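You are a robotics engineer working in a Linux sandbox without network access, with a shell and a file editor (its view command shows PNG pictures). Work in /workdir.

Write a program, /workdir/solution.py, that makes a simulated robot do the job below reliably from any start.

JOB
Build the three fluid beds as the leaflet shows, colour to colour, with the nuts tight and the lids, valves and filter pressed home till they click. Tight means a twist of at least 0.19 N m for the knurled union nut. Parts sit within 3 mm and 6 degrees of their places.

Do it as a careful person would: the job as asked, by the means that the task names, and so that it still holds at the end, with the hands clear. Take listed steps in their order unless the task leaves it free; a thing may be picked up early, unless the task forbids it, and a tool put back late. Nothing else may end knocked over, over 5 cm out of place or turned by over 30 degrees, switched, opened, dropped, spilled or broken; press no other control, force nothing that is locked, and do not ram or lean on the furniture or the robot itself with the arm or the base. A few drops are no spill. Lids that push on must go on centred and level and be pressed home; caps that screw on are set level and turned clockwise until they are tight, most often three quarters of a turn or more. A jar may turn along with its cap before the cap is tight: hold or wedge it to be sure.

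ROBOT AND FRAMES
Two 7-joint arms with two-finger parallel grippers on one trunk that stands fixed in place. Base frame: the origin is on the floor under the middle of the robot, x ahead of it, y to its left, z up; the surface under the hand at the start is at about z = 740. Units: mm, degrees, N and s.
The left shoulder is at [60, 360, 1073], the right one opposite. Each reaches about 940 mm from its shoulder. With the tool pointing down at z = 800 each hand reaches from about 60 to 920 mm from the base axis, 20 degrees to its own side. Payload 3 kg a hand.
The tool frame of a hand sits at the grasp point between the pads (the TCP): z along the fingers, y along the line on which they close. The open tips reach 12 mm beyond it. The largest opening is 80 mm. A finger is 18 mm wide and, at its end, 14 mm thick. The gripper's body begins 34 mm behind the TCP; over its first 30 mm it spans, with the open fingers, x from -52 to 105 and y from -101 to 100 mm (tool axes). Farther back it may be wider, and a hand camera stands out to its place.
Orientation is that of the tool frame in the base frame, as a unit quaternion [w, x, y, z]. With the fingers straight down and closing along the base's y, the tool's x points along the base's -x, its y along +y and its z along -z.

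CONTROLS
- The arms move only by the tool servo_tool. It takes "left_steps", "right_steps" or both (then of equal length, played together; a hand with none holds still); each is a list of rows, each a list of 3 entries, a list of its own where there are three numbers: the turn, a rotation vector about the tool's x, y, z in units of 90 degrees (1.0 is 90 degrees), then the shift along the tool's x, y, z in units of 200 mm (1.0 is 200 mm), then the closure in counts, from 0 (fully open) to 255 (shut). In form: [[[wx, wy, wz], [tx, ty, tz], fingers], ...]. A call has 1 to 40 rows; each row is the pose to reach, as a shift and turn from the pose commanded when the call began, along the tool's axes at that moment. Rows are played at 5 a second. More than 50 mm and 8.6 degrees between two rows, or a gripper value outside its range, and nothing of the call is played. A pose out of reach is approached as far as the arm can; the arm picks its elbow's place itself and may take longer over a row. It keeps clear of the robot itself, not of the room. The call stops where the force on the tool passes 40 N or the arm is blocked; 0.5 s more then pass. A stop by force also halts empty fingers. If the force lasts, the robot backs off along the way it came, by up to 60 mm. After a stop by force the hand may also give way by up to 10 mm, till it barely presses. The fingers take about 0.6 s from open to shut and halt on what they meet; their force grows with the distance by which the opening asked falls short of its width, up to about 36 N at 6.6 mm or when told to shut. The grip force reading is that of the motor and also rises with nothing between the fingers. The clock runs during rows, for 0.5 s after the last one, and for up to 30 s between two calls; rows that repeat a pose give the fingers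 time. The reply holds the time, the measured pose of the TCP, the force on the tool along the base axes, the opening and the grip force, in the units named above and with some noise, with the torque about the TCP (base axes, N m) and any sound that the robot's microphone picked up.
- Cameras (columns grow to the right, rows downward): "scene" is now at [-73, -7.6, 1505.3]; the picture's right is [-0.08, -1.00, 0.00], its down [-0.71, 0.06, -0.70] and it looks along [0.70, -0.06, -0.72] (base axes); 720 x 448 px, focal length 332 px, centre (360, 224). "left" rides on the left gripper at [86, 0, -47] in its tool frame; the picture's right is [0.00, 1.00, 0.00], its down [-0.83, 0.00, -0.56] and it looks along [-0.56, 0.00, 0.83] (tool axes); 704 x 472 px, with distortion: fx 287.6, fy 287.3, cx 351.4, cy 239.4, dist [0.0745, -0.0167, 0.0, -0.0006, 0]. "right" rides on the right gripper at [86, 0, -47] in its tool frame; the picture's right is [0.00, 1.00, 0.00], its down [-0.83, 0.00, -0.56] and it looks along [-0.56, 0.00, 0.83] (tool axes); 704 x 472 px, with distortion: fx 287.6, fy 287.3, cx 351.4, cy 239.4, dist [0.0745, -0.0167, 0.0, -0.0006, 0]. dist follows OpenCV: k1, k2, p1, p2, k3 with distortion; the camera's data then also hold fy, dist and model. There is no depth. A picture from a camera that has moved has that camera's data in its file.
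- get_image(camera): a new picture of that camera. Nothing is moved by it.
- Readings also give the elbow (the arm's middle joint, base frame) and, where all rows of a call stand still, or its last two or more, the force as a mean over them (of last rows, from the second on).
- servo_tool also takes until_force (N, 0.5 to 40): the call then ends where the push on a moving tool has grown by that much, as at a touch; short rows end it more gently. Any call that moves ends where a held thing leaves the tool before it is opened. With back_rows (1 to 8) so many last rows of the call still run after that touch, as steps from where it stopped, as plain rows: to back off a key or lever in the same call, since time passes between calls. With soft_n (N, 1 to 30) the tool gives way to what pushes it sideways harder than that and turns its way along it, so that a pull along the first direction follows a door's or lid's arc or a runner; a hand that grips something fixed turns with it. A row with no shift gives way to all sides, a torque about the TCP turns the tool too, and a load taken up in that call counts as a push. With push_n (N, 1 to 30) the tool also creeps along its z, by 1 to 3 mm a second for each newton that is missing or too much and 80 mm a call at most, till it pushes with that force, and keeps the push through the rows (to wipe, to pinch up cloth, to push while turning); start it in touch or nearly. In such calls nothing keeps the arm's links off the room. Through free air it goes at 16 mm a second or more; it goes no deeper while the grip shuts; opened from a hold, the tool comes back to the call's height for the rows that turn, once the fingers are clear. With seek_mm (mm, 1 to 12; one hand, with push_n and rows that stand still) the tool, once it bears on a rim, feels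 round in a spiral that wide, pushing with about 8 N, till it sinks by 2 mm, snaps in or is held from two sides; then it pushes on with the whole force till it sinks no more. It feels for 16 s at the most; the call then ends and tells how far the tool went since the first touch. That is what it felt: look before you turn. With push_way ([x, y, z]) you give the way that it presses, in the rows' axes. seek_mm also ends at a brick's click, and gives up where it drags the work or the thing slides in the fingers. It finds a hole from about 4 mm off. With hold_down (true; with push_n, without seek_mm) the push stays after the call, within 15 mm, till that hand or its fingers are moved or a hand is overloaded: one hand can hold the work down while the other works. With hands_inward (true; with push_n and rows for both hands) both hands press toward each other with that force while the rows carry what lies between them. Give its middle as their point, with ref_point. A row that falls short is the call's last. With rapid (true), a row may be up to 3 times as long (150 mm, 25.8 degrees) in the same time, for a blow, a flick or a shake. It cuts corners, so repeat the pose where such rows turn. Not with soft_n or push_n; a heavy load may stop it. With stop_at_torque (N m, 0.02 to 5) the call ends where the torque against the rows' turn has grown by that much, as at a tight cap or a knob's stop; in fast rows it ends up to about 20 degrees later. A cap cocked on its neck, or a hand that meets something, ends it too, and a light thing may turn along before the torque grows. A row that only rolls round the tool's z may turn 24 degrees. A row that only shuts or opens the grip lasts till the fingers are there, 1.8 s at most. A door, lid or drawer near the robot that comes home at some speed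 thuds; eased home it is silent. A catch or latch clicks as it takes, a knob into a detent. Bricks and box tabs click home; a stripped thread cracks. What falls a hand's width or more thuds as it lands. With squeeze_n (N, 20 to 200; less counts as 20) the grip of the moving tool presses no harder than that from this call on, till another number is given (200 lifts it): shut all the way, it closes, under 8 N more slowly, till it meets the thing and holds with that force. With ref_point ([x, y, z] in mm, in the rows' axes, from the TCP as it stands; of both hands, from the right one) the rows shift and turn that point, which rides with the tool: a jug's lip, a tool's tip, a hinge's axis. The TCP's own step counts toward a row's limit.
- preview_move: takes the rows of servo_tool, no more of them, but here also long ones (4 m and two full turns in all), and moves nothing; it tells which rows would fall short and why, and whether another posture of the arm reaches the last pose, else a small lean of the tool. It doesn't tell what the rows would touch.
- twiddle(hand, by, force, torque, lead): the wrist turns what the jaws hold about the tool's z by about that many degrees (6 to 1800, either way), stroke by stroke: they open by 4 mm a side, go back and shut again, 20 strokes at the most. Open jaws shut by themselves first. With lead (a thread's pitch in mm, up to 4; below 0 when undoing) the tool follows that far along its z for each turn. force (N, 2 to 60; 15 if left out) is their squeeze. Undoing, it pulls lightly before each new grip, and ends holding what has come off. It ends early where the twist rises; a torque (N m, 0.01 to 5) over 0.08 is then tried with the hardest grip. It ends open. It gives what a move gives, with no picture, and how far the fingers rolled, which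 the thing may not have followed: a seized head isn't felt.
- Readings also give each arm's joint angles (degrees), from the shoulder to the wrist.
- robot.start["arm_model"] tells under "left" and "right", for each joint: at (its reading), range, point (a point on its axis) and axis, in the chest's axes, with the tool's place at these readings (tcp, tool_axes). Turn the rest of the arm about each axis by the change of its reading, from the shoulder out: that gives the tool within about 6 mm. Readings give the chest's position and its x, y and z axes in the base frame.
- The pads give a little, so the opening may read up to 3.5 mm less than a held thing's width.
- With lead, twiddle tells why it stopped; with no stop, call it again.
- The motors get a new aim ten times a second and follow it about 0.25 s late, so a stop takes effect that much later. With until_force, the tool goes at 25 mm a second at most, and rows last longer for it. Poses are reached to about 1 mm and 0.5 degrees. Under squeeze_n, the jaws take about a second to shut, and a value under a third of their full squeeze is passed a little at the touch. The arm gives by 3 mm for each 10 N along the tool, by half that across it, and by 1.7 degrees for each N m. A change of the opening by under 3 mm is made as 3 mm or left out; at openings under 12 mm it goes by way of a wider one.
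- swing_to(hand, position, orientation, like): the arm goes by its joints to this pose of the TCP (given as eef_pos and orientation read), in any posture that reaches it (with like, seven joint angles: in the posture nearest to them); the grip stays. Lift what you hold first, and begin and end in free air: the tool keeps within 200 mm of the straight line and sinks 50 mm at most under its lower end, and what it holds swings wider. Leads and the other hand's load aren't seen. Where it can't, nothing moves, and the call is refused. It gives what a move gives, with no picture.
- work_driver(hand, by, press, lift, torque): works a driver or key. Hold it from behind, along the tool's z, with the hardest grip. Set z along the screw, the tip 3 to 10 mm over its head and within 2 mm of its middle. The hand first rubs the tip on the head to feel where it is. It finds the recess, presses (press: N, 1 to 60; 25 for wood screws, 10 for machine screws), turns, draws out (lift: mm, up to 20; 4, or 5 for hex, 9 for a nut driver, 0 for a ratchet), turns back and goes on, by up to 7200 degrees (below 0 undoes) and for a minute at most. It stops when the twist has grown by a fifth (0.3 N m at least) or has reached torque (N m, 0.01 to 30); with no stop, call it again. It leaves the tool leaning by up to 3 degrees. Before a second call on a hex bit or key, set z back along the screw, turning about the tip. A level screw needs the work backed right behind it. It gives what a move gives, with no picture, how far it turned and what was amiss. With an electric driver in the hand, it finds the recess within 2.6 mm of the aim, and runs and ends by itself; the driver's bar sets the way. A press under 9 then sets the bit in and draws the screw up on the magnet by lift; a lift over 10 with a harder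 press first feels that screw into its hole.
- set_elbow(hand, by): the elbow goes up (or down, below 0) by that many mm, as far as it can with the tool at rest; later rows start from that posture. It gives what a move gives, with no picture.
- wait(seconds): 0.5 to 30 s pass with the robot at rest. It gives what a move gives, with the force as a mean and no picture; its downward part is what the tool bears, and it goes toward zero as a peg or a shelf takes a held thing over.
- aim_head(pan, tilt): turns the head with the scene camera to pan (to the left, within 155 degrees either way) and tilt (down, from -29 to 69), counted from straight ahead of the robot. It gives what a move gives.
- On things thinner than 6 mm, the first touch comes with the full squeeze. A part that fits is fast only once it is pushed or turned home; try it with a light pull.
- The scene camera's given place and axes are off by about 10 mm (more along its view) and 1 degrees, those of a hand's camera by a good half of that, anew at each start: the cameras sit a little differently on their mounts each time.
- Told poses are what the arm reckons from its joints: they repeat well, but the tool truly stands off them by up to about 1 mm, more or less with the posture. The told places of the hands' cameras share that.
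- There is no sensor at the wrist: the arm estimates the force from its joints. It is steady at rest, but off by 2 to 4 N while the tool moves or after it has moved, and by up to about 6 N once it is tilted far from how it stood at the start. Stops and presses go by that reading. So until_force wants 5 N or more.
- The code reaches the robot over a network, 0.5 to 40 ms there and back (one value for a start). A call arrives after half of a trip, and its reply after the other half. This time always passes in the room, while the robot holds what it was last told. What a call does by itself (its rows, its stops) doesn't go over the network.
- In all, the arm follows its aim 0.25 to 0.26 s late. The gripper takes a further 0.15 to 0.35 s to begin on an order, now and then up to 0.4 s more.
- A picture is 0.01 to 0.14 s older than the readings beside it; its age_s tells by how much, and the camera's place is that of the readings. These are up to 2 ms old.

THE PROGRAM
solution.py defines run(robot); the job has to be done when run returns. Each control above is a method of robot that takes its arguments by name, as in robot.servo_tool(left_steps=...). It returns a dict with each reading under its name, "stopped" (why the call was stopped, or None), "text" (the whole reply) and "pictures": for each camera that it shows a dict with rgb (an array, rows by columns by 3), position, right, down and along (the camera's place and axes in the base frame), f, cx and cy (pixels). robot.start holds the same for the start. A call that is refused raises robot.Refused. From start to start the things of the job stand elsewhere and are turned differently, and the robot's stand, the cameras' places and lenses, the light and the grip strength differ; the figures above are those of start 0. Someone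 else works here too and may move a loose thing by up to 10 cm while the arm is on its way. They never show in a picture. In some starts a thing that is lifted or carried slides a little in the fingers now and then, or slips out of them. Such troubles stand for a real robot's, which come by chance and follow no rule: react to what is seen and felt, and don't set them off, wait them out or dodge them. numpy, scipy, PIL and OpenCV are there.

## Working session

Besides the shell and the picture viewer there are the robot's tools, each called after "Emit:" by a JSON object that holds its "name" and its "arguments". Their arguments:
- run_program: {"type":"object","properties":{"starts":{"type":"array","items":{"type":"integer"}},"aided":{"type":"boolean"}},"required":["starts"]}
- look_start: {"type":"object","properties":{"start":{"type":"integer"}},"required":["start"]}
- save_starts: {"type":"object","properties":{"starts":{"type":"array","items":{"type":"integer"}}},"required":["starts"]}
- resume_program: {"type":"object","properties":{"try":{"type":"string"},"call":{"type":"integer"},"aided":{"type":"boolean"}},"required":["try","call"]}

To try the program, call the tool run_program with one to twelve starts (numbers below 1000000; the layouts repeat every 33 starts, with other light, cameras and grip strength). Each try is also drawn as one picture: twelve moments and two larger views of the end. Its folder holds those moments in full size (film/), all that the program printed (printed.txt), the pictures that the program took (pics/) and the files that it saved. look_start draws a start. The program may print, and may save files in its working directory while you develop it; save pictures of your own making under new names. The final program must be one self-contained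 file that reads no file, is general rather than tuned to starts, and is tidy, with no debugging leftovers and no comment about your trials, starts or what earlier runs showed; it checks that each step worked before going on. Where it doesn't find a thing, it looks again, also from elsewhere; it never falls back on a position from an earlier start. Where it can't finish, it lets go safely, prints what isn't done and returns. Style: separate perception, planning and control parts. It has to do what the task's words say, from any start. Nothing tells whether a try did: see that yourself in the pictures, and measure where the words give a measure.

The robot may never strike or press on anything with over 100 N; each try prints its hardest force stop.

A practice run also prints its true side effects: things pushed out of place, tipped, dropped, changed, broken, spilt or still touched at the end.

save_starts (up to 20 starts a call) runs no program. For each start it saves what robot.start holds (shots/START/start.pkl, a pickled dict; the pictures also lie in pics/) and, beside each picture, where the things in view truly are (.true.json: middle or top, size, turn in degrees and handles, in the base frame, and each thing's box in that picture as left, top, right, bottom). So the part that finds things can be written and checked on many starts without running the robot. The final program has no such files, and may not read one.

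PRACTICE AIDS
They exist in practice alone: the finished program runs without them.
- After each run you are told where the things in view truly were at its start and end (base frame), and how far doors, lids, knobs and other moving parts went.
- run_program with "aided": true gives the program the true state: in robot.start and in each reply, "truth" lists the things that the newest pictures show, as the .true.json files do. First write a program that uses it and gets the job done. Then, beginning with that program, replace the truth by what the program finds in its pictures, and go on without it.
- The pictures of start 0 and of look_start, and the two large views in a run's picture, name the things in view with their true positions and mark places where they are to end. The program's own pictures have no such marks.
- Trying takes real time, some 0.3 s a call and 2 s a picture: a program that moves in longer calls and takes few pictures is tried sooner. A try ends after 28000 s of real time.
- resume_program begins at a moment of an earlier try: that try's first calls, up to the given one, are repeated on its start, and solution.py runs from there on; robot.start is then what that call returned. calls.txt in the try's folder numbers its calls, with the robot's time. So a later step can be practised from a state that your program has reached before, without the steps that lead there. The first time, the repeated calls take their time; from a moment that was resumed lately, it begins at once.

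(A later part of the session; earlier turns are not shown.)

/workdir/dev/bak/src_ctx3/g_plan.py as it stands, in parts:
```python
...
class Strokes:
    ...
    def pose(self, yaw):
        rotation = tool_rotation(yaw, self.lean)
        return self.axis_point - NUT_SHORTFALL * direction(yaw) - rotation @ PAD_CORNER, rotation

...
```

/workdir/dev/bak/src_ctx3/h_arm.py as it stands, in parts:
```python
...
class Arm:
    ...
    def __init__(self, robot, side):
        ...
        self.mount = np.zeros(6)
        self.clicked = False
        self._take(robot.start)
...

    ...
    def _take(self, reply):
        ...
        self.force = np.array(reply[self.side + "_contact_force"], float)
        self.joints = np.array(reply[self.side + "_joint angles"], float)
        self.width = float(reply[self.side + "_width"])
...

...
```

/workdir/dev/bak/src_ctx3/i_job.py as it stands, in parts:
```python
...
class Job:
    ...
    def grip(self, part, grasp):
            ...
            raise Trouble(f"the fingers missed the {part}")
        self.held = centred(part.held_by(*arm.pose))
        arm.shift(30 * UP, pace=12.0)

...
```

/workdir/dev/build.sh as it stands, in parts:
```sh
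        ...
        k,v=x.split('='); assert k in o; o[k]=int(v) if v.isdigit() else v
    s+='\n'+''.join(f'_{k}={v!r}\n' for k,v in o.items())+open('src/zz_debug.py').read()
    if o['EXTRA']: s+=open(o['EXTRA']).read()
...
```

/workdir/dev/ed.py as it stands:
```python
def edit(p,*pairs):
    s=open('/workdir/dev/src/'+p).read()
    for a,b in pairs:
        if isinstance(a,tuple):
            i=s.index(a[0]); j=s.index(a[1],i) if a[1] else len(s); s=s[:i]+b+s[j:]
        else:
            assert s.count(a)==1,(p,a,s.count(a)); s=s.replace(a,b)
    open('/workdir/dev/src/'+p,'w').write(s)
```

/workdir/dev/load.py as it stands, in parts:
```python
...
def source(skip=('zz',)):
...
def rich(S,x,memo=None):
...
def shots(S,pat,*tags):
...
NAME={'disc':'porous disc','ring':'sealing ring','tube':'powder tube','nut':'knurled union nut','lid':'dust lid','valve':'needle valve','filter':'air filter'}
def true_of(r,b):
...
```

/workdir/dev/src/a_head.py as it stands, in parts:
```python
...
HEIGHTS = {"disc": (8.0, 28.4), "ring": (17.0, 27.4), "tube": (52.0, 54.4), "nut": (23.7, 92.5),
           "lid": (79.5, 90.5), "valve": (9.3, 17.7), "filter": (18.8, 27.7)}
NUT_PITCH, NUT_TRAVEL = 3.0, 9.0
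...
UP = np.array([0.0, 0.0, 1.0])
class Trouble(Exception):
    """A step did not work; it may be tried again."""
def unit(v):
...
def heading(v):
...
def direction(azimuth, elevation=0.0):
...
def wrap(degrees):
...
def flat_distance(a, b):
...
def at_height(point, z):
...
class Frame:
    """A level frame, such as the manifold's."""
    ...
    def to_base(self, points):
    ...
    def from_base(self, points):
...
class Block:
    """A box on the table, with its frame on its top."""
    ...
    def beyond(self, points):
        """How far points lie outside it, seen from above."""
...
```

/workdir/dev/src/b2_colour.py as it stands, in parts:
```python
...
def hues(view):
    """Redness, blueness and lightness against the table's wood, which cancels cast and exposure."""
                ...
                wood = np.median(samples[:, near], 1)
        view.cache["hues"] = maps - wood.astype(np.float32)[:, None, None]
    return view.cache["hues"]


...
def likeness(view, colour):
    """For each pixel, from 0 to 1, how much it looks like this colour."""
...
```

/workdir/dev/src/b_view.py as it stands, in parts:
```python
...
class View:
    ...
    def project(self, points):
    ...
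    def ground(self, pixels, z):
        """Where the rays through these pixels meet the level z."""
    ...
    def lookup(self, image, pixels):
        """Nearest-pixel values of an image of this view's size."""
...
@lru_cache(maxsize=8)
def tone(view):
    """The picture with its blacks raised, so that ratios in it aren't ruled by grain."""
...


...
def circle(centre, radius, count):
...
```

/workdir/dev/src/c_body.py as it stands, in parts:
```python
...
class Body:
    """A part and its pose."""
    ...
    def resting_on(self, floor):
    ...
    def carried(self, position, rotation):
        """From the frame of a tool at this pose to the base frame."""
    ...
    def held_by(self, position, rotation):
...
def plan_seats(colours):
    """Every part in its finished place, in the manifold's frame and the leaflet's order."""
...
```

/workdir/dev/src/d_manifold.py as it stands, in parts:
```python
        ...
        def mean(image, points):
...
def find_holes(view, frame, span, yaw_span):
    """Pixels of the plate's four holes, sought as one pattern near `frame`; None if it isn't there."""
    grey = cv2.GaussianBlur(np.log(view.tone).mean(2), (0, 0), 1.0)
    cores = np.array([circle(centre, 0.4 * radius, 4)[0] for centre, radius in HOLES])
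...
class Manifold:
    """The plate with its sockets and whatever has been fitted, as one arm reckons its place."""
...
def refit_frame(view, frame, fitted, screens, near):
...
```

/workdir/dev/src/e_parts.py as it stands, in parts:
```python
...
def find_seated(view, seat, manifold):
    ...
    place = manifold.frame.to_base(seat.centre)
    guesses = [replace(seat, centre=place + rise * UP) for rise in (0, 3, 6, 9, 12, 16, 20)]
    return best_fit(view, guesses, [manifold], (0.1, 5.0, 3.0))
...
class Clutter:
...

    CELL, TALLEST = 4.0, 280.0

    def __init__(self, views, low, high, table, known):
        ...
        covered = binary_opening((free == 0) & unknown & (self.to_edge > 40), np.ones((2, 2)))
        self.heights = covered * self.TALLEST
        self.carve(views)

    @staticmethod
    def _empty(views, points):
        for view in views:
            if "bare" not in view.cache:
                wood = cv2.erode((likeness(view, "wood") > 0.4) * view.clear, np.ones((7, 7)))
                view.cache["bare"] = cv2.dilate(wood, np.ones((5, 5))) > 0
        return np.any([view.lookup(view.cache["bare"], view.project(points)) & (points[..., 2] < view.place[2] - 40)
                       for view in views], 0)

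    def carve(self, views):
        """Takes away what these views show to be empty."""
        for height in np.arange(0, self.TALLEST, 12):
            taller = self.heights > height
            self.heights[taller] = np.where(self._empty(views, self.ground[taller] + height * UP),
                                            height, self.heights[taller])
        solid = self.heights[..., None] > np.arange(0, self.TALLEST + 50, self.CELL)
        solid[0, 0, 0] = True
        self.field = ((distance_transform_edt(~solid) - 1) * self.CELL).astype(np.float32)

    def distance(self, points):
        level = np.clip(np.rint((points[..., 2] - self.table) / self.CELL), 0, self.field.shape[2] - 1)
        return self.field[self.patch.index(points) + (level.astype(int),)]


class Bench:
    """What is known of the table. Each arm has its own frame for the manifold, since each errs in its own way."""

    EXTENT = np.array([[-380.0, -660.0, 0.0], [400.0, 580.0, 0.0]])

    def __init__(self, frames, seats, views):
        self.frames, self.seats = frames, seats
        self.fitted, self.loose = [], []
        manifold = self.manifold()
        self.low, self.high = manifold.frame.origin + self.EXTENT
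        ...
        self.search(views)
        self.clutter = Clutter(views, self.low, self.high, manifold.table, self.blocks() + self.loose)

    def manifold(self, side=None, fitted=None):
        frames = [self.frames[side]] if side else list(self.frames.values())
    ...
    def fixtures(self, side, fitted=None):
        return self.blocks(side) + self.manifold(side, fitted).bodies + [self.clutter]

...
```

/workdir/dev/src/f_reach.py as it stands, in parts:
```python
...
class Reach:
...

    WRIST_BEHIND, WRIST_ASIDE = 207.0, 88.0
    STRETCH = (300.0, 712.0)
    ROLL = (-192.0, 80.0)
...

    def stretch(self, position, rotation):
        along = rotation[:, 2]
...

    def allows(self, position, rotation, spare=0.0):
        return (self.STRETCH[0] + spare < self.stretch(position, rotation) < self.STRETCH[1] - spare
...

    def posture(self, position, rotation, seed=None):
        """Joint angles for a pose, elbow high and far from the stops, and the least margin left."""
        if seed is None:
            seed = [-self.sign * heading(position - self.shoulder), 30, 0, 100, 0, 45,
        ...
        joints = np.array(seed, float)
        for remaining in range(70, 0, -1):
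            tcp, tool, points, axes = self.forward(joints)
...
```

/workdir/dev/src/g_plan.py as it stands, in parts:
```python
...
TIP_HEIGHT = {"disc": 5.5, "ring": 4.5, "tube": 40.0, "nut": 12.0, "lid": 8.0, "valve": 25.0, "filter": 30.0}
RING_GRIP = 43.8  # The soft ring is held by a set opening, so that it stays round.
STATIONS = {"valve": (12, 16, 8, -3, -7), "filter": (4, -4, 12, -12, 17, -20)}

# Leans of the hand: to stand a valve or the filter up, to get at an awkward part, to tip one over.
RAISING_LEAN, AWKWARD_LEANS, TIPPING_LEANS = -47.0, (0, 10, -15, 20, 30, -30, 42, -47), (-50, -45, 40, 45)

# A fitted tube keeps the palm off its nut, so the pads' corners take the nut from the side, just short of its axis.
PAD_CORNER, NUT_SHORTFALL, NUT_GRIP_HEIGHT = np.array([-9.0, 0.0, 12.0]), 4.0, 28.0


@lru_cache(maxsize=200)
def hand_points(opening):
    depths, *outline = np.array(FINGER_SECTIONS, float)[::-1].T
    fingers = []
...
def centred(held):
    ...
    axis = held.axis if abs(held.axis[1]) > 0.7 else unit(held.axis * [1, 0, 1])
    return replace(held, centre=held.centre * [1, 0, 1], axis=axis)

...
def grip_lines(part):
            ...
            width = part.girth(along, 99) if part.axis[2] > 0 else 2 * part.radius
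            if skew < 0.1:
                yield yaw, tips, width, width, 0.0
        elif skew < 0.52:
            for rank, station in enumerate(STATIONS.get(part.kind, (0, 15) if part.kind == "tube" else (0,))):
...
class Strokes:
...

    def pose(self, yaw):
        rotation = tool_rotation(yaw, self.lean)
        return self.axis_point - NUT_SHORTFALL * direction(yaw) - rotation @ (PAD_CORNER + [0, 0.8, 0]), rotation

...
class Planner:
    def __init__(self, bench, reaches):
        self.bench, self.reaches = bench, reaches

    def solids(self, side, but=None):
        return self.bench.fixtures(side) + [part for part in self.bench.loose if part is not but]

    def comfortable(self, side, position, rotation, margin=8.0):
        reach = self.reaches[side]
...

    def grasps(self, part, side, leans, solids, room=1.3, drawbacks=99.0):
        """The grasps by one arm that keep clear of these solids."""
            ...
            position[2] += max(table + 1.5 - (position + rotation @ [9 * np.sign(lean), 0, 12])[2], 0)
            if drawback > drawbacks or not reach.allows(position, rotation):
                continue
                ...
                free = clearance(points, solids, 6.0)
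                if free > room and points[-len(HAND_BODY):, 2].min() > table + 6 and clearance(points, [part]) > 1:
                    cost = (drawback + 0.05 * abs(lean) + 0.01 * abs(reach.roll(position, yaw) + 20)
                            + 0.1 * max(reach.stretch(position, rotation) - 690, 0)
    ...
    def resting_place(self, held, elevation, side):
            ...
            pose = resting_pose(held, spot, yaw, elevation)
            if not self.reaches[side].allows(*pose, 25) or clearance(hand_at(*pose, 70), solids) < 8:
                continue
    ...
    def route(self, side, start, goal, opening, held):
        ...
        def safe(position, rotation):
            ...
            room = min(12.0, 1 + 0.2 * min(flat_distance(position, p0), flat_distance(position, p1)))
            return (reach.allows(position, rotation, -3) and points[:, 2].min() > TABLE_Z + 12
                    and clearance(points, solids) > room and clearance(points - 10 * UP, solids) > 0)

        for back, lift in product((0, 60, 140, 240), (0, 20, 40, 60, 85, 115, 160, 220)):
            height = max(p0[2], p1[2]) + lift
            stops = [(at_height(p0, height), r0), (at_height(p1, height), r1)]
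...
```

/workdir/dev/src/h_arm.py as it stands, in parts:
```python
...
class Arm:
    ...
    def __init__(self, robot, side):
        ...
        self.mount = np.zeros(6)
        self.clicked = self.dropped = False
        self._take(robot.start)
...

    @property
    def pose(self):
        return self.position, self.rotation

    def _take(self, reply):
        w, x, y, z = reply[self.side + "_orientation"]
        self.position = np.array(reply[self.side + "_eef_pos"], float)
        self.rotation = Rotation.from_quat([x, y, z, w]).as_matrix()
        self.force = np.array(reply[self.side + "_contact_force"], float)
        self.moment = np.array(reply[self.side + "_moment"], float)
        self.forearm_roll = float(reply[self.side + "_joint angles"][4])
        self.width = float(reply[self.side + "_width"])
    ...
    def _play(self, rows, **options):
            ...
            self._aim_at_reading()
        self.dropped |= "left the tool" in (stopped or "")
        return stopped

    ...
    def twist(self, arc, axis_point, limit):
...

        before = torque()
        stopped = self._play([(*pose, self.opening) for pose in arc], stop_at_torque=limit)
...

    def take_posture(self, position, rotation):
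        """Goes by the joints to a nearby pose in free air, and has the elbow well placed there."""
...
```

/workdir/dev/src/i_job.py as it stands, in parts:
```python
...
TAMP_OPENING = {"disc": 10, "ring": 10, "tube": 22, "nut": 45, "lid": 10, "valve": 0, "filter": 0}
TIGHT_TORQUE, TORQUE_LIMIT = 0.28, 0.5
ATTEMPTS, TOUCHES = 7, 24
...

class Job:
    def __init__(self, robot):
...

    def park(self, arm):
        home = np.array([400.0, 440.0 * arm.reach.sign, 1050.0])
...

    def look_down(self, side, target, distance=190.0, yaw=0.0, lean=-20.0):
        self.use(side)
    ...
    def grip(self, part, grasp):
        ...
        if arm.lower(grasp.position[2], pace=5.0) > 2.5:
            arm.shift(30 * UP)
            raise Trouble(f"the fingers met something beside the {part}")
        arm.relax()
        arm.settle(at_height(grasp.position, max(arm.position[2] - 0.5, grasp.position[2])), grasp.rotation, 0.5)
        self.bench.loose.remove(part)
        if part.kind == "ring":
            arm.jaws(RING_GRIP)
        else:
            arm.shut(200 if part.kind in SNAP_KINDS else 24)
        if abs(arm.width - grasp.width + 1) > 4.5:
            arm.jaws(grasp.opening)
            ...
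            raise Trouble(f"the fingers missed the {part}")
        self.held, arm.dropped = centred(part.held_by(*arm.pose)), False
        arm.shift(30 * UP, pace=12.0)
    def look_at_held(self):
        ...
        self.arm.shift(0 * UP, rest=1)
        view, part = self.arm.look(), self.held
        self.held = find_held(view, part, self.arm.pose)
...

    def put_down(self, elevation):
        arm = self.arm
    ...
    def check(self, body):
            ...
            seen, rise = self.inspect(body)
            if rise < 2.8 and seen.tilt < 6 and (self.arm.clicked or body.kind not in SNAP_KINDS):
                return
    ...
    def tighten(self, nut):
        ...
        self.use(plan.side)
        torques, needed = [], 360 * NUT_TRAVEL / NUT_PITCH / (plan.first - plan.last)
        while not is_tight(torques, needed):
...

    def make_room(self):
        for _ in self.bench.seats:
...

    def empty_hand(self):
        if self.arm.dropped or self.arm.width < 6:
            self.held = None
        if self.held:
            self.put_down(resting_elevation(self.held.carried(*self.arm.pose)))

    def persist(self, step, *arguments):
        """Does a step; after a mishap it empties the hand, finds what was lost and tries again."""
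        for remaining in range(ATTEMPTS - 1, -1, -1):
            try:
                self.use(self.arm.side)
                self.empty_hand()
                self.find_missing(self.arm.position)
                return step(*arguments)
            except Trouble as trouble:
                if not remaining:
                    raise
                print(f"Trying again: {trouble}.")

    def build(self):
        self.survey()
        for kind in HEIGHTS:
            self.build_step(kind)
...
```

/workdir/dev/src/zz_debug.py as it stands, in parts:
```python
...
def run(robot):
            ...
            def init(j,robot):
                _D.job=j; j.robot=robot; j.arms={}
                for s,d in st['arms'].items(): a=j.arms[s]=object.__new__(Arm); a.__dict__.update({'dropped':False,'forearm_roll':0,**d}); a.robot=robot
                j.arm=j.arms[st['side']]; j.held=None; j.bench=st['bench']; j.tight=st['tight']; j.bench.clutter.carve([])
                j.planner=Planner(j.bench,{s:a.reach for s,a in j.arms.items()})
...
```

```bash
cd /workdir/dev; python - <<'E'
from ed import edit
edit('d_manifold.py',('view.tone','tone(view)'))
edit('b2_colour.py',
('view.cache["hues"] = maps - wood.astype(np.float32)[:, None, None]\n    return view.cache["hues"]',
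 'view.cache["hues"] = (maps - wood[:, None, None]).astype(np.float16)\n    return view.cache["hues"].astype(np.float32)'))
edit('e_parts.py',
('    CELL, TALLEST = 4.0, 280.0\n','    CELL, LEVELS = 4.0, np.arange(0.0, 290.0, 12.0)\n'),
('covered * self.TALLEST','covered * self.LEVELS[-1]'),
(('        for height in np.arange(0, self.TALLEST, 12):','class Bench'),'''        for height in self.LEVELS[:-1]:
            taller = self.heights > height
            self.heights[taller] = np.where(self._empty(views, self.ground[taller] + height * UP),
                                            height, self.heights[taller])
        cells = [cv2.distanceTransform((self.heights < height).astype(np.uint8), cv2.DIST_L2, 5)
                 for height in self.LEVELS[1:]]
        self.field = np.clip(np.stack(cells, -1) - 1, 0, 100) * self.CELL

    def distance(self, points):
        above = np.maximum(points[..., 2:] - self.table - self.LEVELS[1:], 0)
        return np.hypot(self.field[self.patch.index(points)], above).min(-1)

    def wall(self, frame):
        """The wall that runs a little beyond the table's left edge."""
        edge = frame.from_base(self.ground[self.to_edge > 0])[:, 1].max()
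        return Block(Frame(at_height(frame.origin, 2500), frame.yaw), (-2000, 2000), (edge + 32, edge + 1000))


'''),
('self.blocks() + self.loose)\n','self.blocks() + self.loose)\n        self.wall = self.clutter.wall(manifold.frame)\n'),
('.bodies + [self.clutter]','.bodies + [self.clutter, self.wall]'))

edit('f_reach.py',
('    WRIST_BEHIND, WRIST_ASIDE = 207.0, 88.0\n','    WRIST_BEHIND, WRIST_ASIDE, WRIST_BULK = 207.0, 88.0, 140.0\n'),
(('    def stretch(self','    def allows('),'''    def wrist(self, position, rotation):
        """About where the forearm ends."""
        along = rotation[:, 2]
        arm = position - self.WRIST_BEHIND * along - self.shoulder
        return self.shoulder + arm - self.WRIST_ASIDE * unit(arm - along * (arm @ along))

    def stretch(self, position, rotation):
        return float(np.linalg.norm(self.wrist(position, rotation) - self.shoulder))

'''),
('    def posture(self, position, rotation, seed=None):','''    def has_drifted(self, joints):
        """Whether the elbow or the wrist has strayed far from the best posture."""
        position, rotation, points, _ = self.forward(joints)
        best = self.posture(position, rotation)[0]
        return np.linalg.norm(points[3] - self.forward(best)[2][3]) > 90 or abs(joints[4] - best[4]) > 60

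    def posture(self, position, rotation):'''),
(('        if seed is None:','        for remaining in range(70'),'''        joints = np.array([-self.sign * heading(position - self.shoulder), 30, 0, 100, 0, 45,
                           self.roll(position, tool_yaw(rotation))])
'''))

edit('g_plan.py',
('RING_GRIP = 43.8  # The soft ring is held by a set opening, so that it stays round.\n',''),
('\n# Leans of the hand:','''# The soft ring stays round only when it is held by its wall: the opening then, and its middle's offset.
WALL_GRIP, WALL_OFFSET = 7.0, 18.5

# Leans of the hand:'''),
('''    return replace(held, centre=held.centre * [1, 0, 1], axis=axis)''','''    x, y, z = held.centre
    return replace(held, centre=np.array([x, np.sign(y) * WALL_OFFSET * (held.kind == "ring"), z]), axis=axis)'''),
('''            if skew < 0.1:
                yield yaw, tips, width, width, 0.0
''','''            if skew < 0.1 and part.kind == "ring":
                for offset in (WALL_OFFSET, -WALL_OFFSET):
                    yield yaw, tips + offset * direction(yaw + 90), WALL_GRIP, WALL_GRIP, 0.0
            elif skew < 0.1:
                yield yaw, tips, width, width, 0.0
'''),
('''        self.bench, self.reaches = bench, reaches
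''','''        self.bench, self.reaches = bench, reaches
        self.shunned = {side: [] for side in reaches}
'''),
(('    def comfortable(','    def grasps('),'''    def shun(self, side, position, rotation):
        """Keeps later plans away from a pose that the arm didn't get to."""
        self.shunned[side].append((position, rotation))

    def within_reach(self, side, position, rotation, spare=0.0):
        reach = self.reaches[side]
        return (reach.allows(position, rotation, spare) and reach.sign * position[1] > -330
                and self.bench.wall.beyond(reach.wrist(position, rotation)) > reach.WRIST_BULK + spare)

    def comfortable(self, side, position, rotation, margin=8.0):
        if any(flat_distance(position, place) < 25 and np.trace(rotation.T @ turned) > 2.9
               for place, turned in self.shunned[side]):
            return False
        return (self.within_reach(side, position, rotation)
                and (rotation[2, 2] < -0.9 or self.reaches[side].posture(position, rotation)[1] > margin))

'''),
('if drawback > drawbacks or not reach.allows(position, rotation):','if drawback > drawbacks or not self.within_reach(side, position, rotation):'),
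('''                if free > room and points[-len(HAND_BODY):, 2].min() > table + 6 and clearance(points, [part]) > 1:
''','''                if (free > room and points[-len(HAND_BODY):, 2].min() > table + 6
                        and (width == WALL_GRIP or clearance(points, [part]) > 1)):
'''),
('if not self.reaches[side].allows(*pose, 25) or','if not self.within_reach(side, *pose, 25) or'),
('return (reach.allows(position, rotation, -3) and points','return (self.within_reach(side, position, rotation, -5) and points'),
('height = max(p0[2], p1[2]) + lift','height = max(min(p0[2], READY_HEIGHT), p1[2]) + lift'),
('\n\n@lru_cache(maxsize=200)','''
# Heights of the TCP: clear of the work, ready to begin, and parked out of the other arm's way.
CLEAR_HEIGHT, READY_HEIGHT, PARKED_HEIGHT = 970.0, 1060.0, 1330.0


@lru_cache(maxsize=200)'''),
('''PAD_CORNER, NUT_SHORTFALL, NUT_GRIP_HEIGHT = np.array([-9.0, 0.0, 12.0]), 4.0, 28.0
''','''PAD_CORNER, NUT_SHORTFALL, NUT_GRIP_HEIGHT = np.array([-9.0, 0.8, 12.0]), 4.0, 28.0
# Pads that slip far on a tight nut are wedged off it, so its last turn is made in short strokes.
SHORT_STROKE, LAST_TURN = 13.0, 60.0
'''),
('rotation @ (PAD_CORNER + [0, 0.8, 0]), rotation','rotation @ PAD_CORNER, rotation'),
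('''    def pose(self, yaw):
        rotation = tool_rotation(yaw, self.lean)''','''    @property
    def middle(self):
        return (self.first + self.last) / 2

    def ends(self, turn_left):
        """The first and last yaw of the next stroke on a nut that has this far to go."""
        half = min(max(turn_left - LAST_TURN, SHORT_STROKE), self.first - self.last) / 2
        return self.middle + half, self.middle - half

    def pose(self, yaw):
        rotation = tool_rotation(yaw, self.lean)'''),
)

edit('h_arm.py',
('self.clicked = self.dropped = False','self.clicked = False'),
('''    def _take(self, reply):''','''    @property
    def holding(self):
        return self.opening == 0 and self.width > 3

    def _take(self, reply):'''),
('self.forearm_roll = float(reply[self.side + "_joint angles"][4])','self.joints = np.array(reply[self.side + "_joint angles"], float)'),
('''        self.dropped |= "left the tool" in (stopped or "")\n''',''),
(('        before = torque()','    def take_posture'),'''        before, width = torque(), self.width
        stopped = self._play([(*pose, self.opening) for pose in arc], stop_at_torque=limit)
        if stopped and not re.search("torque|left the tool", stopped):
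            raise Trouble(f"the {self.side} arm was stopped: {stopped}")
        return limit if stopped or self.width < width - 6 else min(torque() - before, limit)

'''))

edit('i_job.py',
(('TIGHT_TORQUE, TORQUE_LIMIT','class Job:'),'''# The torque reading is noisy, so a nut is tight when its mean is high over a few strokes, or fair over many.
TORQUE_LIMIT, TIGHT_MEANS = 0.5, {3: 0.46, 6: 0.34, 12: 0.25}
ATTEMPTS, TOUCHES = 7, 24


def is_tight(torques):
    return any(sum(torques[-count:]) > count * mean for count, mean in TIGHT_MEANS.items())


'''),
(('    def park(self, arm):','    def look_down('),'''    @staticmethod
    def draw_back(arm):
        """Takes a hand up and away from the work, and puts its elbow back in place."""
        high = at_height(arm.aim, max(arm.aim[2], CLEAR_HEIGHT))
        free = np.clip(high, [460, -380, 0], [600, 380, READY_HEIGHT])
        arm.follow([(high, arm.aim_rotation)], pace=25.0)
        arm.follow([(free, arm.aim_rotation)])
        arm.take_posture(free, TOOL_DOWN)

    def park(self, arm):
        self.draw_back(arm)
        home = np.array([400.0, 390.0 * arm.reach.sign, PARKED_HEIGHT])
        arm.follow([(home, TOOL_DOWN)], pace=48.0)
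        arm.take_posture(home, TOOL_DOWN)

    def use(self, side):
        if self.arm and self.arm.side != side:
            self.park(self.arm)
        self.arm = self.arms[side]
        if self.arm.position[2] > READY_HEIGHT + 100 or self.arm.reach.has_drifted(self.arm.joints):
            self.draw_back(self.arm)
        return self.arm

    def go(self, position, rotation):
        arm = self.arm
        stopped = arm.follow(self.planner.route(arm.side, arm.pose, (position, rotation), arm.width, self.held),
                             pace=25.0 if self.held else 35.0, rest=1)
        if stopped and "left the tool" not in stopped:
            self.planner.shun(arm.side, position, rotation)
        if stopped:
            raise Trouble(f"the {arm.side} arm was stopped: {stopped}")

'''),
('''            arm.shift(30 * UP)
            raise Trouble(f"the fingers met something''','''            arm.shift(30 * UP)
            self.planner.shun(arm.side, grasp.position, grasp.rotation)
            raise Trouble(f"the fingers met something'''),
(('        if part.kind == "ring":\n            arm.jaws(RING_GRIP)','        if abs(arm.width - grasp.width'),'        arm.shut(200 if part.kind in SNAP_KINDS else 24)\n'),
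('self.held, arm.dropped = centred(part.held_by(*arm.pose)), False','self.held = centred(part.held_by(*arm.pose))'),
(('        view, part = self.arm.look(), self.held','    def put_down'),'''        if not self.arm.holding:
            raise Trouble(f"the {self.held} is not in the fingers")
        view = self.arm.look()
        self.held = find_held(view, self.held, self.arm.pose) or self.held
        return view

'''),
(('        torques, needed = [], 360','    def make_room'),'''        torques, most = [], 60 + 400 * NUT_TRAVEL / NUT_PITCH / (plan.first - plan.last)
        while not is_tight(torques) and len(torques) < most:
            self.work_nut(nut, plan, torques)
        nut.centre = at_height(nut.centre, HEIGHTS["nut"][0])
        rise = self.inspect(nut)[1]
        if rise > 2 or not is_tight(torques):
            nut.centre = nut.centre + max(rise, 0) * UP
            raise Trouble("a nut is not yet down and tight")
        self.tight.append(nut)

    def work_nut(self, nut, plan, torques):
        """One spell of strokes, which ends before the nearly straight wrist has wound itself up."""
        arm, yaw = self.arm, plan.middle
        position, rotation = plan.pose(yaw)
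        arm.jaws(68)
        if np.linalg.norm(position + 110 * UP - arm.position) > 10:
            self.go(position + 110 * UP, tool_rotation(yaw, 25))
        arm.take_posture(position + 110 * UP, rotation)
        arm.travel([(position + 60 * UP, rotation)], pace=25.0)
        try:
            if arm.lower(position[2], pace=5.0) > 3:
                raise Trouble("the hand met something beside a nut")
            drift, roll = np.zeros(3), arm.joints[4]
            for _ in range(40):
                slack = nut.centre[2] - HEIGHTS["nut"][0]
                first, last = plan.ends(0 if TORQUE_LIMIT in torques[-3:] else 360 * slack / NUT_PITCH)
                arm.jaws(66, then=plan.arc(yaw, first, drift))
                error = plan.pose(first)[0] - arm.position
                if np.linalg.norm(error) > 2:
                    arm.shift(0.7 * error)
                drift += error if np.linalg.norm(error) > 2 else 0.3 * error
                arm.shut()
                arc = plan.arc(first, last, drift, sink=0.5 + NUT_PITCH * (first - last) / 360)
                torques.append(arm.twist(arc, plan.axis_point, TORQUE_LIMIT))
                yaw = first + wrap(tool_yaw(arm.rotation) - first)
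                nut.centre = nut.centre - min(NUT_PITCH * (first - yaw) / 360, slack) * UP
                if is_tight(torques) or abs(arm.joints[4] - roll) > 28:
                    break
        finally:
            arm.jaws(68, then=plan.arc(yaw, plan.middle))
            arm.follow([(position + 110 * UP, rotation)], pace=20.0)
        arm.take_posture(position + 110 * UP, rotation)

'''),
(('    def empty_hand(self):','    def build(self):'),'''    def empty_hand(self):
        if self.held:
            self.arm.follow([(self.arm.aim, self.arm.aim_rotation)], rest=4)
        if self.held and self.arm.holding:
            self.put_down(resting_elevation(self.held.carried(*self.arm.pose)))
        self.held = None

    def persist(self, step, *arguments):
        """Does a step; after a mishap it empties the hand, finds what was lost and tries again."""
        for remaining in range(ATTEMPTS - 1, -1, -1):
            try:
                place = self.arm.position
                self.use(self.arm.side)
                self.empty_hand()
                self.find_missing(place)
                return step(*arguments)
            except Trouble as trouble:
                if not remaining:
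                    raise
                print(f"Trying again: {trouble}.")

'''))
edit('zz_debug.py',("{'dropped':False,'forearm_roll':0,**d}); a.robot=robot","d); a.robot=robot; a.joints=getattr(a,'joints',a.reach.posture(*a.pose)[0])"),
("j.bench.clutter.carve([])","j.bench.clutter.carve([]); j.bench.wall=j.bench.clutter.wall(j.bench.manifold().frame)"))
E
grep -n "seed\|READY_HEIGHT" src/*.py; ./build.sh; cat t_plan.py
```

```text
src/g_plan.py:28:CLEAR_HEIGHT, READY_HEIGHT, PARKED_HEIGHT = 970.0, 1060.0, 1330.0
src/g_plan.py:376:            height = max(min(p0[2], READY_HEIGHT), p1[2]) + lift
src/i_job.py:37:        free = np.clip(high, [460, -380, 0], [600, 380, READY_HEIGHT])
src/i_job.py:52:        if self.arm.position[2] > READY_HEIGHT + 100 or self.arm.reach.has_drifted(self.arm.joints):
2070 lines
from load import *
S=source()
start=pickle.load(open('../shots/0/start.pkl','rb')); RE={s:S.Reach(start,s) for s in('left','right')}
def lean(R): return round(np.degrees(np.arcsin(-R[2,0])))
def aside(P,B,part,log,depth=0):
    g=P.moving_grasp(part,RE)
    if g is None:
        b=P.blocker(part)
        if b is None or depth>2: raise S.Trouble(f'cannot take {part} {part.centre}')
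        log.append('blk'); aside(P,B,b,log,depth+1); return
    B.loose.remove(part); p,R=P.put_down_pose(g.held,S.resting_elevation(part),g.side,part.centre)
    P.route(g.side,(g.position+[0,0,25],g.rotation),(p+[0,0,25],R),g.width,g.held)
    q=g.held.carried(p,R); B.loose.append(q); log.append(f'[{part.kind} {g.side[0]} l{lean(g.rotation)} w{g.width:.0f} c{g.cost:.0f}>{q.centre[0]:.0f},{q.centre[1]:.0f}]')
for n in map(int,sys.argv[1:]):
    B=pickle.load(open(f'/tmp/bench{n}.pkl','rb')); P=S.Planner(B,RE); log=[]; t0=time.time()
    try:
      for seat in B.seats:
        if seat.kind=='tube' and not any(f.kind=='tube' for f in B.fitted):
            while (h:=P.hemmed_in()): log.append('hem'); aside(P,B,h,log)
        if seat.kind=='lid' and not any(f.kind=='lid' for f in B.fitted):
            for nut in [f for f in B.fitted if f.kind=='nut']:
                while (st:=P.nut_strokes(nut,B.loose)).first-st.last<10:
                    st=P.nut_strokes(nut,[]); b=P.nearest_loose(np.vstack([S.hand_at(*p,68) for p in st.arc(st.first,st.last)])); log.append('nb'); aside(P,B,b,log)
                log.append(f'N{st.side[0]}{st.lean}:{st.first:.0f}..{st.last:.0f}')
        for k in range(4):
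            parts=sorted([p for p in B.loose if (p.kind,p.colour)==(seat.kind,seat.colour)],key=lambda p:-p.centre[1])
            g=P.fitting_grasp(parts[0],seat,RE)
            if g: break
            aside(P,B,parts[0],log)
        B.loose.remove(parts[0]); y=P.fitting_yaw(g.held,seat,g.side)
        r=P.route(g.side,(g.position+[0,0,25],g.rotation),S.holding_pose(g.held,B.frames[g.side].to_base(S.at_height(seat.centre,S.HEIGHTS[seat.kind][1]+15)),y),g.width,g.held)
        B.fitted.append(seat); log.append(f'{seat.kind[0]}{g.side[0]}'+(f'{S.tool_yaw(g.rotation):.0f}/{y:.0f}' if seat.kind in('valve','filter') else '')+'*'*(len(r)>3))
    except S.Trouble as e: log.append(str(e))
    print(n,round(time.time()-t0),' '.join(log))
```

```bash
cd /workdir/dev; python - <<'E'
from ed import edit
edit('g_plan.py',('max(min(p0[2], READY_HEIGHT), p1[2]) + lift','max(p0[2], p1[2]) + lift'))
E
cat >> load.py <<'E'
def first_bench(S,run):
    """Bench from a run's first recorded pictures after the survey (or rebuilt from its survey)."""
    fs=sorted(glob.glob(f'/workdir/runs/{run}/ck*.pkl'),key=lambda f:int(f.split('ck')[-1][:-4]))
    B=rich(S,pickle.load(open(fs[0],'rb')))['bench']; r=next(r for r in shots(S,run) if r['loose'])
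    B.loose,B.fitted=r['loose'],[]; B.clutter.carve([]); B.wall=B.clutter.wall(B.manifold().frame); return B
E
cat > t_plan.py <<'E'
from load import *
S=source()
start=pickle.load(open('../shots/0/start.pkl','rb')); RE={s:S.Reach(start,s) for s in('left','right')}
def lean(R): return round(np.degrees(np.arcsin(-R[2,0])))
def reach(P,part,g):
    o=P.overlook(g.side,part.centre,190,S.tool_yaw(g.rotation),-20)
    P.route(g.side,(np.array([460,380*RE[g.side].sign,1060.]),S.TOOL_DOWN),o,80,None)
    P.route(g.side,o,(S.at_height(g.position,max(part.top+32,g.position[2]+45)),g.rotation),80,None)
def aside(P,B,part,log,depth=0):
    g=P.moving_grasp(part,RE)
    if g is None:
        b=P.blocker(part)
        if b is None or depth>2: raise S.Trouble(f'cannot take {part} {part.centre}')
        log.append('blk'); aside(P,B,b,log,depth+1); return
    reach(P,part,g)
    B.loose.remove(part); e=S.resting_elevation(part); spot,yaw=P.resting_place(g.held,e,g.side); p,R=S.resting_pose(g.held,spot,yaw,e)
    P.route(g.side,(g.position+[0,0,30],g.rotation),(p+[0,0,22],R),g.width,g.held)
    q=g.held.carried(p,R).resting_on(spot[2]); B.loose.append(q); log.append(f'[{part.kind} {part.centre[0]:.0f},{part.centre[1]:.0f} {g.side[0]} l{lean(g.rotation)} w{g.width:.0f}]')
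def plan_all(B,log):
    P=S.Planner(B,RE)
    for seat in B.open_seats():
        if seat.kind=='tube' and not any(f.kind=='tube' for f in B.fitted):
            while (h:=P.hemmed_in()): log.append('hem'); aside(P,B,h,log)
        if seat.kind=='lid' and not any(f.kind=='lid' for f in B.fitted):
            for nut in [f for f in B.fitted if f.kind=='nut']:
                while (st:=P.nut_strokes(nut,B.loose)).first-st.last<8: log.append('nb'); aside(P,B,P.nut_blocker(nut),log)
                log.append(f'N{st.side[0]}{st.lean}:{st.first-st.last:.0f}')
        for k in range(6):
            part=max([p for p in B.loose if (p.kind,p.colour)==(seat.kind,seat.colour)],key=lambda p:p.centre[1])
            g=P.fitting_grasp(part,seat,RE)
            if g: break
            aside(P,B,part,log)
        reach(P,part,g); B.loose.remove(part); y=P.fitting_yaw(g.held,seat,g.side)
        r=P.route(g.side,(g.position+[0,0,30],g.rotation),S.holding_pose(g.held,B.frames[g.side].to_base(S.at_height(seat.centre,S.HEIGHTS[seat.kind][1]+15)),y),g.width,g.held)
        B.fitted.append(seat); log.append(f'{seat.kind[0]}{g.side[0]}'+'*'*(len(r)>3)+(f'(y{g.position[1]:.0f})' if RE[g.side].sign*g.position[1]<-150 else ''))
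if __name__=='__main__':
  for run in sys.argv[1:]:
    B=first_bench(S,run); log=[]; t0=time.time()
    try: plan_all(B,log)
    except S.Trouble as e: log.append('!!! '+str(e))
    print(run,round(time.time()-t0),' '.join(log))
E
python t_plan.py 021_start{1,2,3,4,5,7,8}
```

```text
021_start1 2 dl dl !!! there is no free way for the left hand
021_start2 1 !!! there is no free way for the left hand
021_start3 2 dl dl dl rl !!! there is no free way for the left hand
021_start4 14 [disc 873,454 l l20 w45] dl dl dl rl rl rl [tube 826,-118 r l20 w40] tr tr tr nr nr nr Nr50:40 Nr50:11 Nr38:32 ll !!! there is no free way for the left hand
021_start5 15 dl dl dl rl rl rl tr tr [tube 894,-430 r l20 w40] tr nr nr nr Nr50:32 Nl50:11 Nl50:40 !!! there is no free way for the left hand
021_start7 2 dl dl dl rl !!! there is no free way for the left hand
021_start8 19 [disc 742,435 l l-15 w45] dl dl dl rl rl rl tr tr [tube 408,-365 r l-15 w40] tr nl(y-197) nr nr Nr50:38 Nl50:11 Nl50:40 ll ll ll [valve 720,204 l l0 w17] vl !!! there is no free way for the left hand
```

```bash
cd /workdir/dev; cat > t_pres.py <<'E'
from load import *
from collections import defaultdict
from dataclasses import replace
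S=source(); st=defaultdict(list); NEXT={'disc':['ring'],'ring':['tube'],'tube':['nut'],'nut':['lid'],'lid':['valve']}
def stats(v,body,m):
    f=S.find_seated(v,body,m)
    if f is None: return None
    _,cl,ms=S.fit_body([v],f,[m],(.1,5,3),(2,))
    return [np.mean((cl>0)&(ms<1)),S.mean_match([v],f,[m])[0],m.frame.from_base(f.centre)[2]-body.centre[2],f.tilt]
for r in shots(S,sys.argv[1],'inspect'):
    v=r['view']; fr=r['frame']; body=r['subject']
    fr=S.refit_frame(v,fr,r['fitted'],[],fr.to_base(body.centre))
    t=true_of(r,replace(body,centre=fr.to_base(body.centre))); d=t and np.linalg.norm(fr.to_base(body.centre)-t['centre'])
    n=sum(t['name']==NAME[body.kind] for t in r['truth']); there=d is not None and d<3
    st[body.kind,'there' if there else 'absent' if n==3 else 'unknown'].append(stats(v,body,S.Manifold(fr,[b for b in r['fitted'] if b is not body])))
    if there:
        for k in NEXT.get(body.kind,[]):
            nb=next(s for s in S.plan_seats(S.BED_COLOURS) if s.kind==k and abs(s.centre[1]-body.centre[1])<1)
            if k=='nut': nb.centre[2]+=9
            st[k,'absent'].append(stats(v,nb,S.Manifold(fr,r['fitted'])))
        if body.kind=='disc' and body.centre[1]>-1:
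            st['disc','absent'].append(stats(v,replace(body,centre=body.centre-[0,95,0]),S.Manifold(fr,r['fitted'])))
for k in sorted(st):
    a=np.array([x for x in st[k] if x]); print(k,len(st[k]),'found',len(a),*((a.min(0),a.max(0)) if len(a) else ()))
E
python t_pres.py '021_start*'
```

```text
('disc', 'absent') 14 found 0
('disc', 'there') 21 found 21 [ 0.65  0.58 -1.69  0.86] [ 0.86  0.77 -0.23  2.84]
('filter', 'unknown') 1 found 1 [ 0.71  0.81 -0.39  2.15] [ 0.71  0.81 -0.39  2.15]
('lid', 'absent') 18 found 0
('lid', 'there') 5 found 5 [ 0.79  0.71 -1.5   0.22] [ 0.92  0.74 -0.52  0.78]
('lid', 'unknown') 2 found 2 [ 0.84  0.72 -6.46  0.28] [ 0.87  0.75 -1.05  0.9 ]
('nut', 'absent') 11 found 0
('nut', 'there') 18 found 18 [ 0.65  0.24 -0.27  0.1 ] [0.89 0.61 0.43 2.29]
('ring', 'absent') 55 found 55 [0.48 0.33 3.17 0.48] [0.64 0.57 4.64 5.17]
('ring', 'there') 14 found 14 [ 0.59  0.58 -2.05  0.19] [0.87 0.73 3.5  3.46]
('tube', 'absent') 15 found 1 [ 0.9   0.74 -8.04  0.58] [ 0.9   0.74 -8.04  0.58]
('tube', 'there') 11 found 11 [ 0.85  0.72 -0.59  0.09] [0.88 0.78 0.04 0.78]
('valve', 'absent') 5 found 0
('valve', 'there') 2 found 2 [0.83 0.85 0.61 1.12] [0.9  0.87 1.86 2.12]
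('valve', 'unknown') 1 found 1 [0.89 0.84 0.52 2.85] [0.89 0.84 0.52 2.85]
```

```bash
cd /workdir/dev; python - <<'E'
from ed import edit
edit('g_plan.py',('(0, 20, 40, 60, 85, 115, 160, 220)):','(0, 20, 40, 60, 85, 115, 150, 200, 260)):'),
('''            height = max(p0[2], p1[2]) + lift
            stops = [(at_height(p0, height), r0), (at_height(p1, height), r1)]
''','''            height = p1[2] + lift
            stops = [(at_height(p0, max(height, p0[2])), r0), (at_height(p1, height), r1)]
'''))
edit('e_parts.py',('''    guesses = [replace(seat, centre=place + rise * UP)''','''    if seat.kind == "ring":  # A socket's rim looks much like a ring, but doesn't hide the disc's edge.
        edge = circle(place - 4 * UP, 19.5, 60)[0]
        dark = view.lookup(likeness(view, "black"), view.project(edge[unhidden(view, edge, [manifold])]))
        if dark.sum() <= 0.5 * len(dark):
            return None
    guesses = [replace(seat, centre=place + rise * UP)'''))
edit('i_job.py',('if rise < 2.8 and','if abs(rise) < 2.8 and'),('if rise > 2 or not','if rise > 1.5 or not'))
E
python t_plan.py 021_start{1,2,3,4,5,7,8}; python - <<'E'
from load import *
from dataclasses import replace
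S=source(); out={True:[],False:[]}
for r in shots(S,'021_start*','inspect'):
    body=r['subject']
    if body.kind not in('disc','ring'): continue
    v=r['view']; fr=S.refit_frame(v,r['frame'],r['fitted'],[],r['frame'].to_base(body.centre)); p=fr.to_base(S.at_height(body.centre,17))
    t=true_of(r,S.Body('ring',p)); there=bool(t and np.linalg.norm(p-t['centre'])<3)
    m=S.Manifold(fr,[b for b in r['fitted'] if not(b is body and b.kind=='ring')])
    e=S.circle(p-4*S.UP,19.5,60)[0]; e=e[S.unhidden(v,e,[m])]
    out[there].append((len(e),v.lookup(S.likeness(v,'black'),v.project(e)).mean(dtype=float),np.median(v.lookup(S.hues(v)[2],v.project(e)))))
for k,a in out.items(): print(k,np.min(a,0),np.max(a,0))
E
```

```text
True [60.    1.   -1.78] [60.    1.   -1.56]
False [53.    0.21 -0.66] [60.    0.31 -0.25]Traceback (most recent call last):
  File "/workdir/dev/t_plan.py", line 39, in <module>
    try: plan_all(B,log)
         ~~~~~~~~^^^^^^^
  File "/workdir/dev/t_plan.py", line 29, in plan_all
    part=max([p for p in B.loose if (p.kind,p.colour)==(seat.kind,seat.colour)],key=lambda p:p.centre[1])
ValueError: max() iterable argument is empty
```

```bash
cd /workdir/dev; sed -i "s/if dark.sum() <= 0.5 \* len(dark)/if dark.sum() <= 0.7 * len(dark)/" src/e_parts.py; sed -i "s/r=next(r for r in shots(S,run) if r\['loose'\])/r=next(shots(S,run,'take'))/" load.py; python t_plan.py 021_start{1,2,3,4,5,7,8}
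```

```text
021_start1 27 dl dl dl rl rl rl hem [filter 725,-37 r l0 w55] tr tr tl nr nr nr Nr50:38 Nl50:11 Nl50:38 ll ll [lid 924,195 l l-47 w47] ll [valve 720,166 l l-15 w17] vl [valve 688,-149 r l-15 w17] vr [valve 657,-206 r l0 w36] vr fr
021_start2 19 dl dl dl rl rr(y307) rl tr [tube 876,-245 r l20 w40] tr tr nr nr nr Nr50:38 Nr50:11 Nr38:32 ll [lid 815,251 l l10 w47] ll ll [valve 741,269 l l0 w17] vl [valve 732,-189 r l0 w17] vr [valve 856,-317 r l10 w17] vr [filter 490,-212 r l0 w26] fr
021_start3 22 dl dl dl rl rl rr tr tr tr nr nr nr Nr50:38 Nl50:11 Nl50:38 ll ll ll [valve 681,27 l l0 w36] vl [valve 703,-41 r l0 w36] vr [valve 869,-337 r l20 w17] vr [filter 598,-411 r l0 w26] fr
021_start4 17 [disc 873,454 l l20 w45] dl dl dl rl rl rl [tube 826,-118 r l20 w40] tr tr tr nr nr nr Nr50:40 Nr50:11 Nr38:32 ll [lid 896,325 l l30 w47] ll ll [valve 698,376 l l0 w17] vl [valve 769,-143 r l30 w17] vr vr [filter 759,-327 r l0 w26] fr
021_start5 21 dl dl dl rl rl rl tr tr [tube 894,-430 r l20 w40] tr nr nr nr Nr50:32 Nl50:11 Nl50:40 ll ll ll vl [valve 454,-83 r l0 w17] vr [valve 849,-285 r l10 w36] vr [filter 718,-56 r l0 w55] fr
021_start7 23 dl dl dl rl [ring 874,238 l l20 w7] rl rl tr tr tr nr nr nr Nr50:38 Nl50:11 Nl50:38 ll [lid 881,316 l l20 w47] ll ll [valve 588,147 l l10 w14] vl [valve 686,-40 r l10 w36] vr [valve 765,-270 r l30 w17] vr [filter 586,-362 r l0 w26] fr
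021_start8 20 [disc 742,435 l l-15 w45] dl dl dl rl rl rl tr tr [tube 408,-365 r l-15 w40] tr nl(y-197) nr nr Nr50:38 Nl50:11 Nl50:40 ll ll ll [valve 720,204 l l0 w17] vl [valve 690,18 l l0 w14] vl [valve 592,-249 r l0 w17] vr [filter 794,-146 r l10 w55] fr
```

```bash
cd /workdir/dev
./build.sh dbg CAP=55 MAXT=8
```

```text
2196 lines
```

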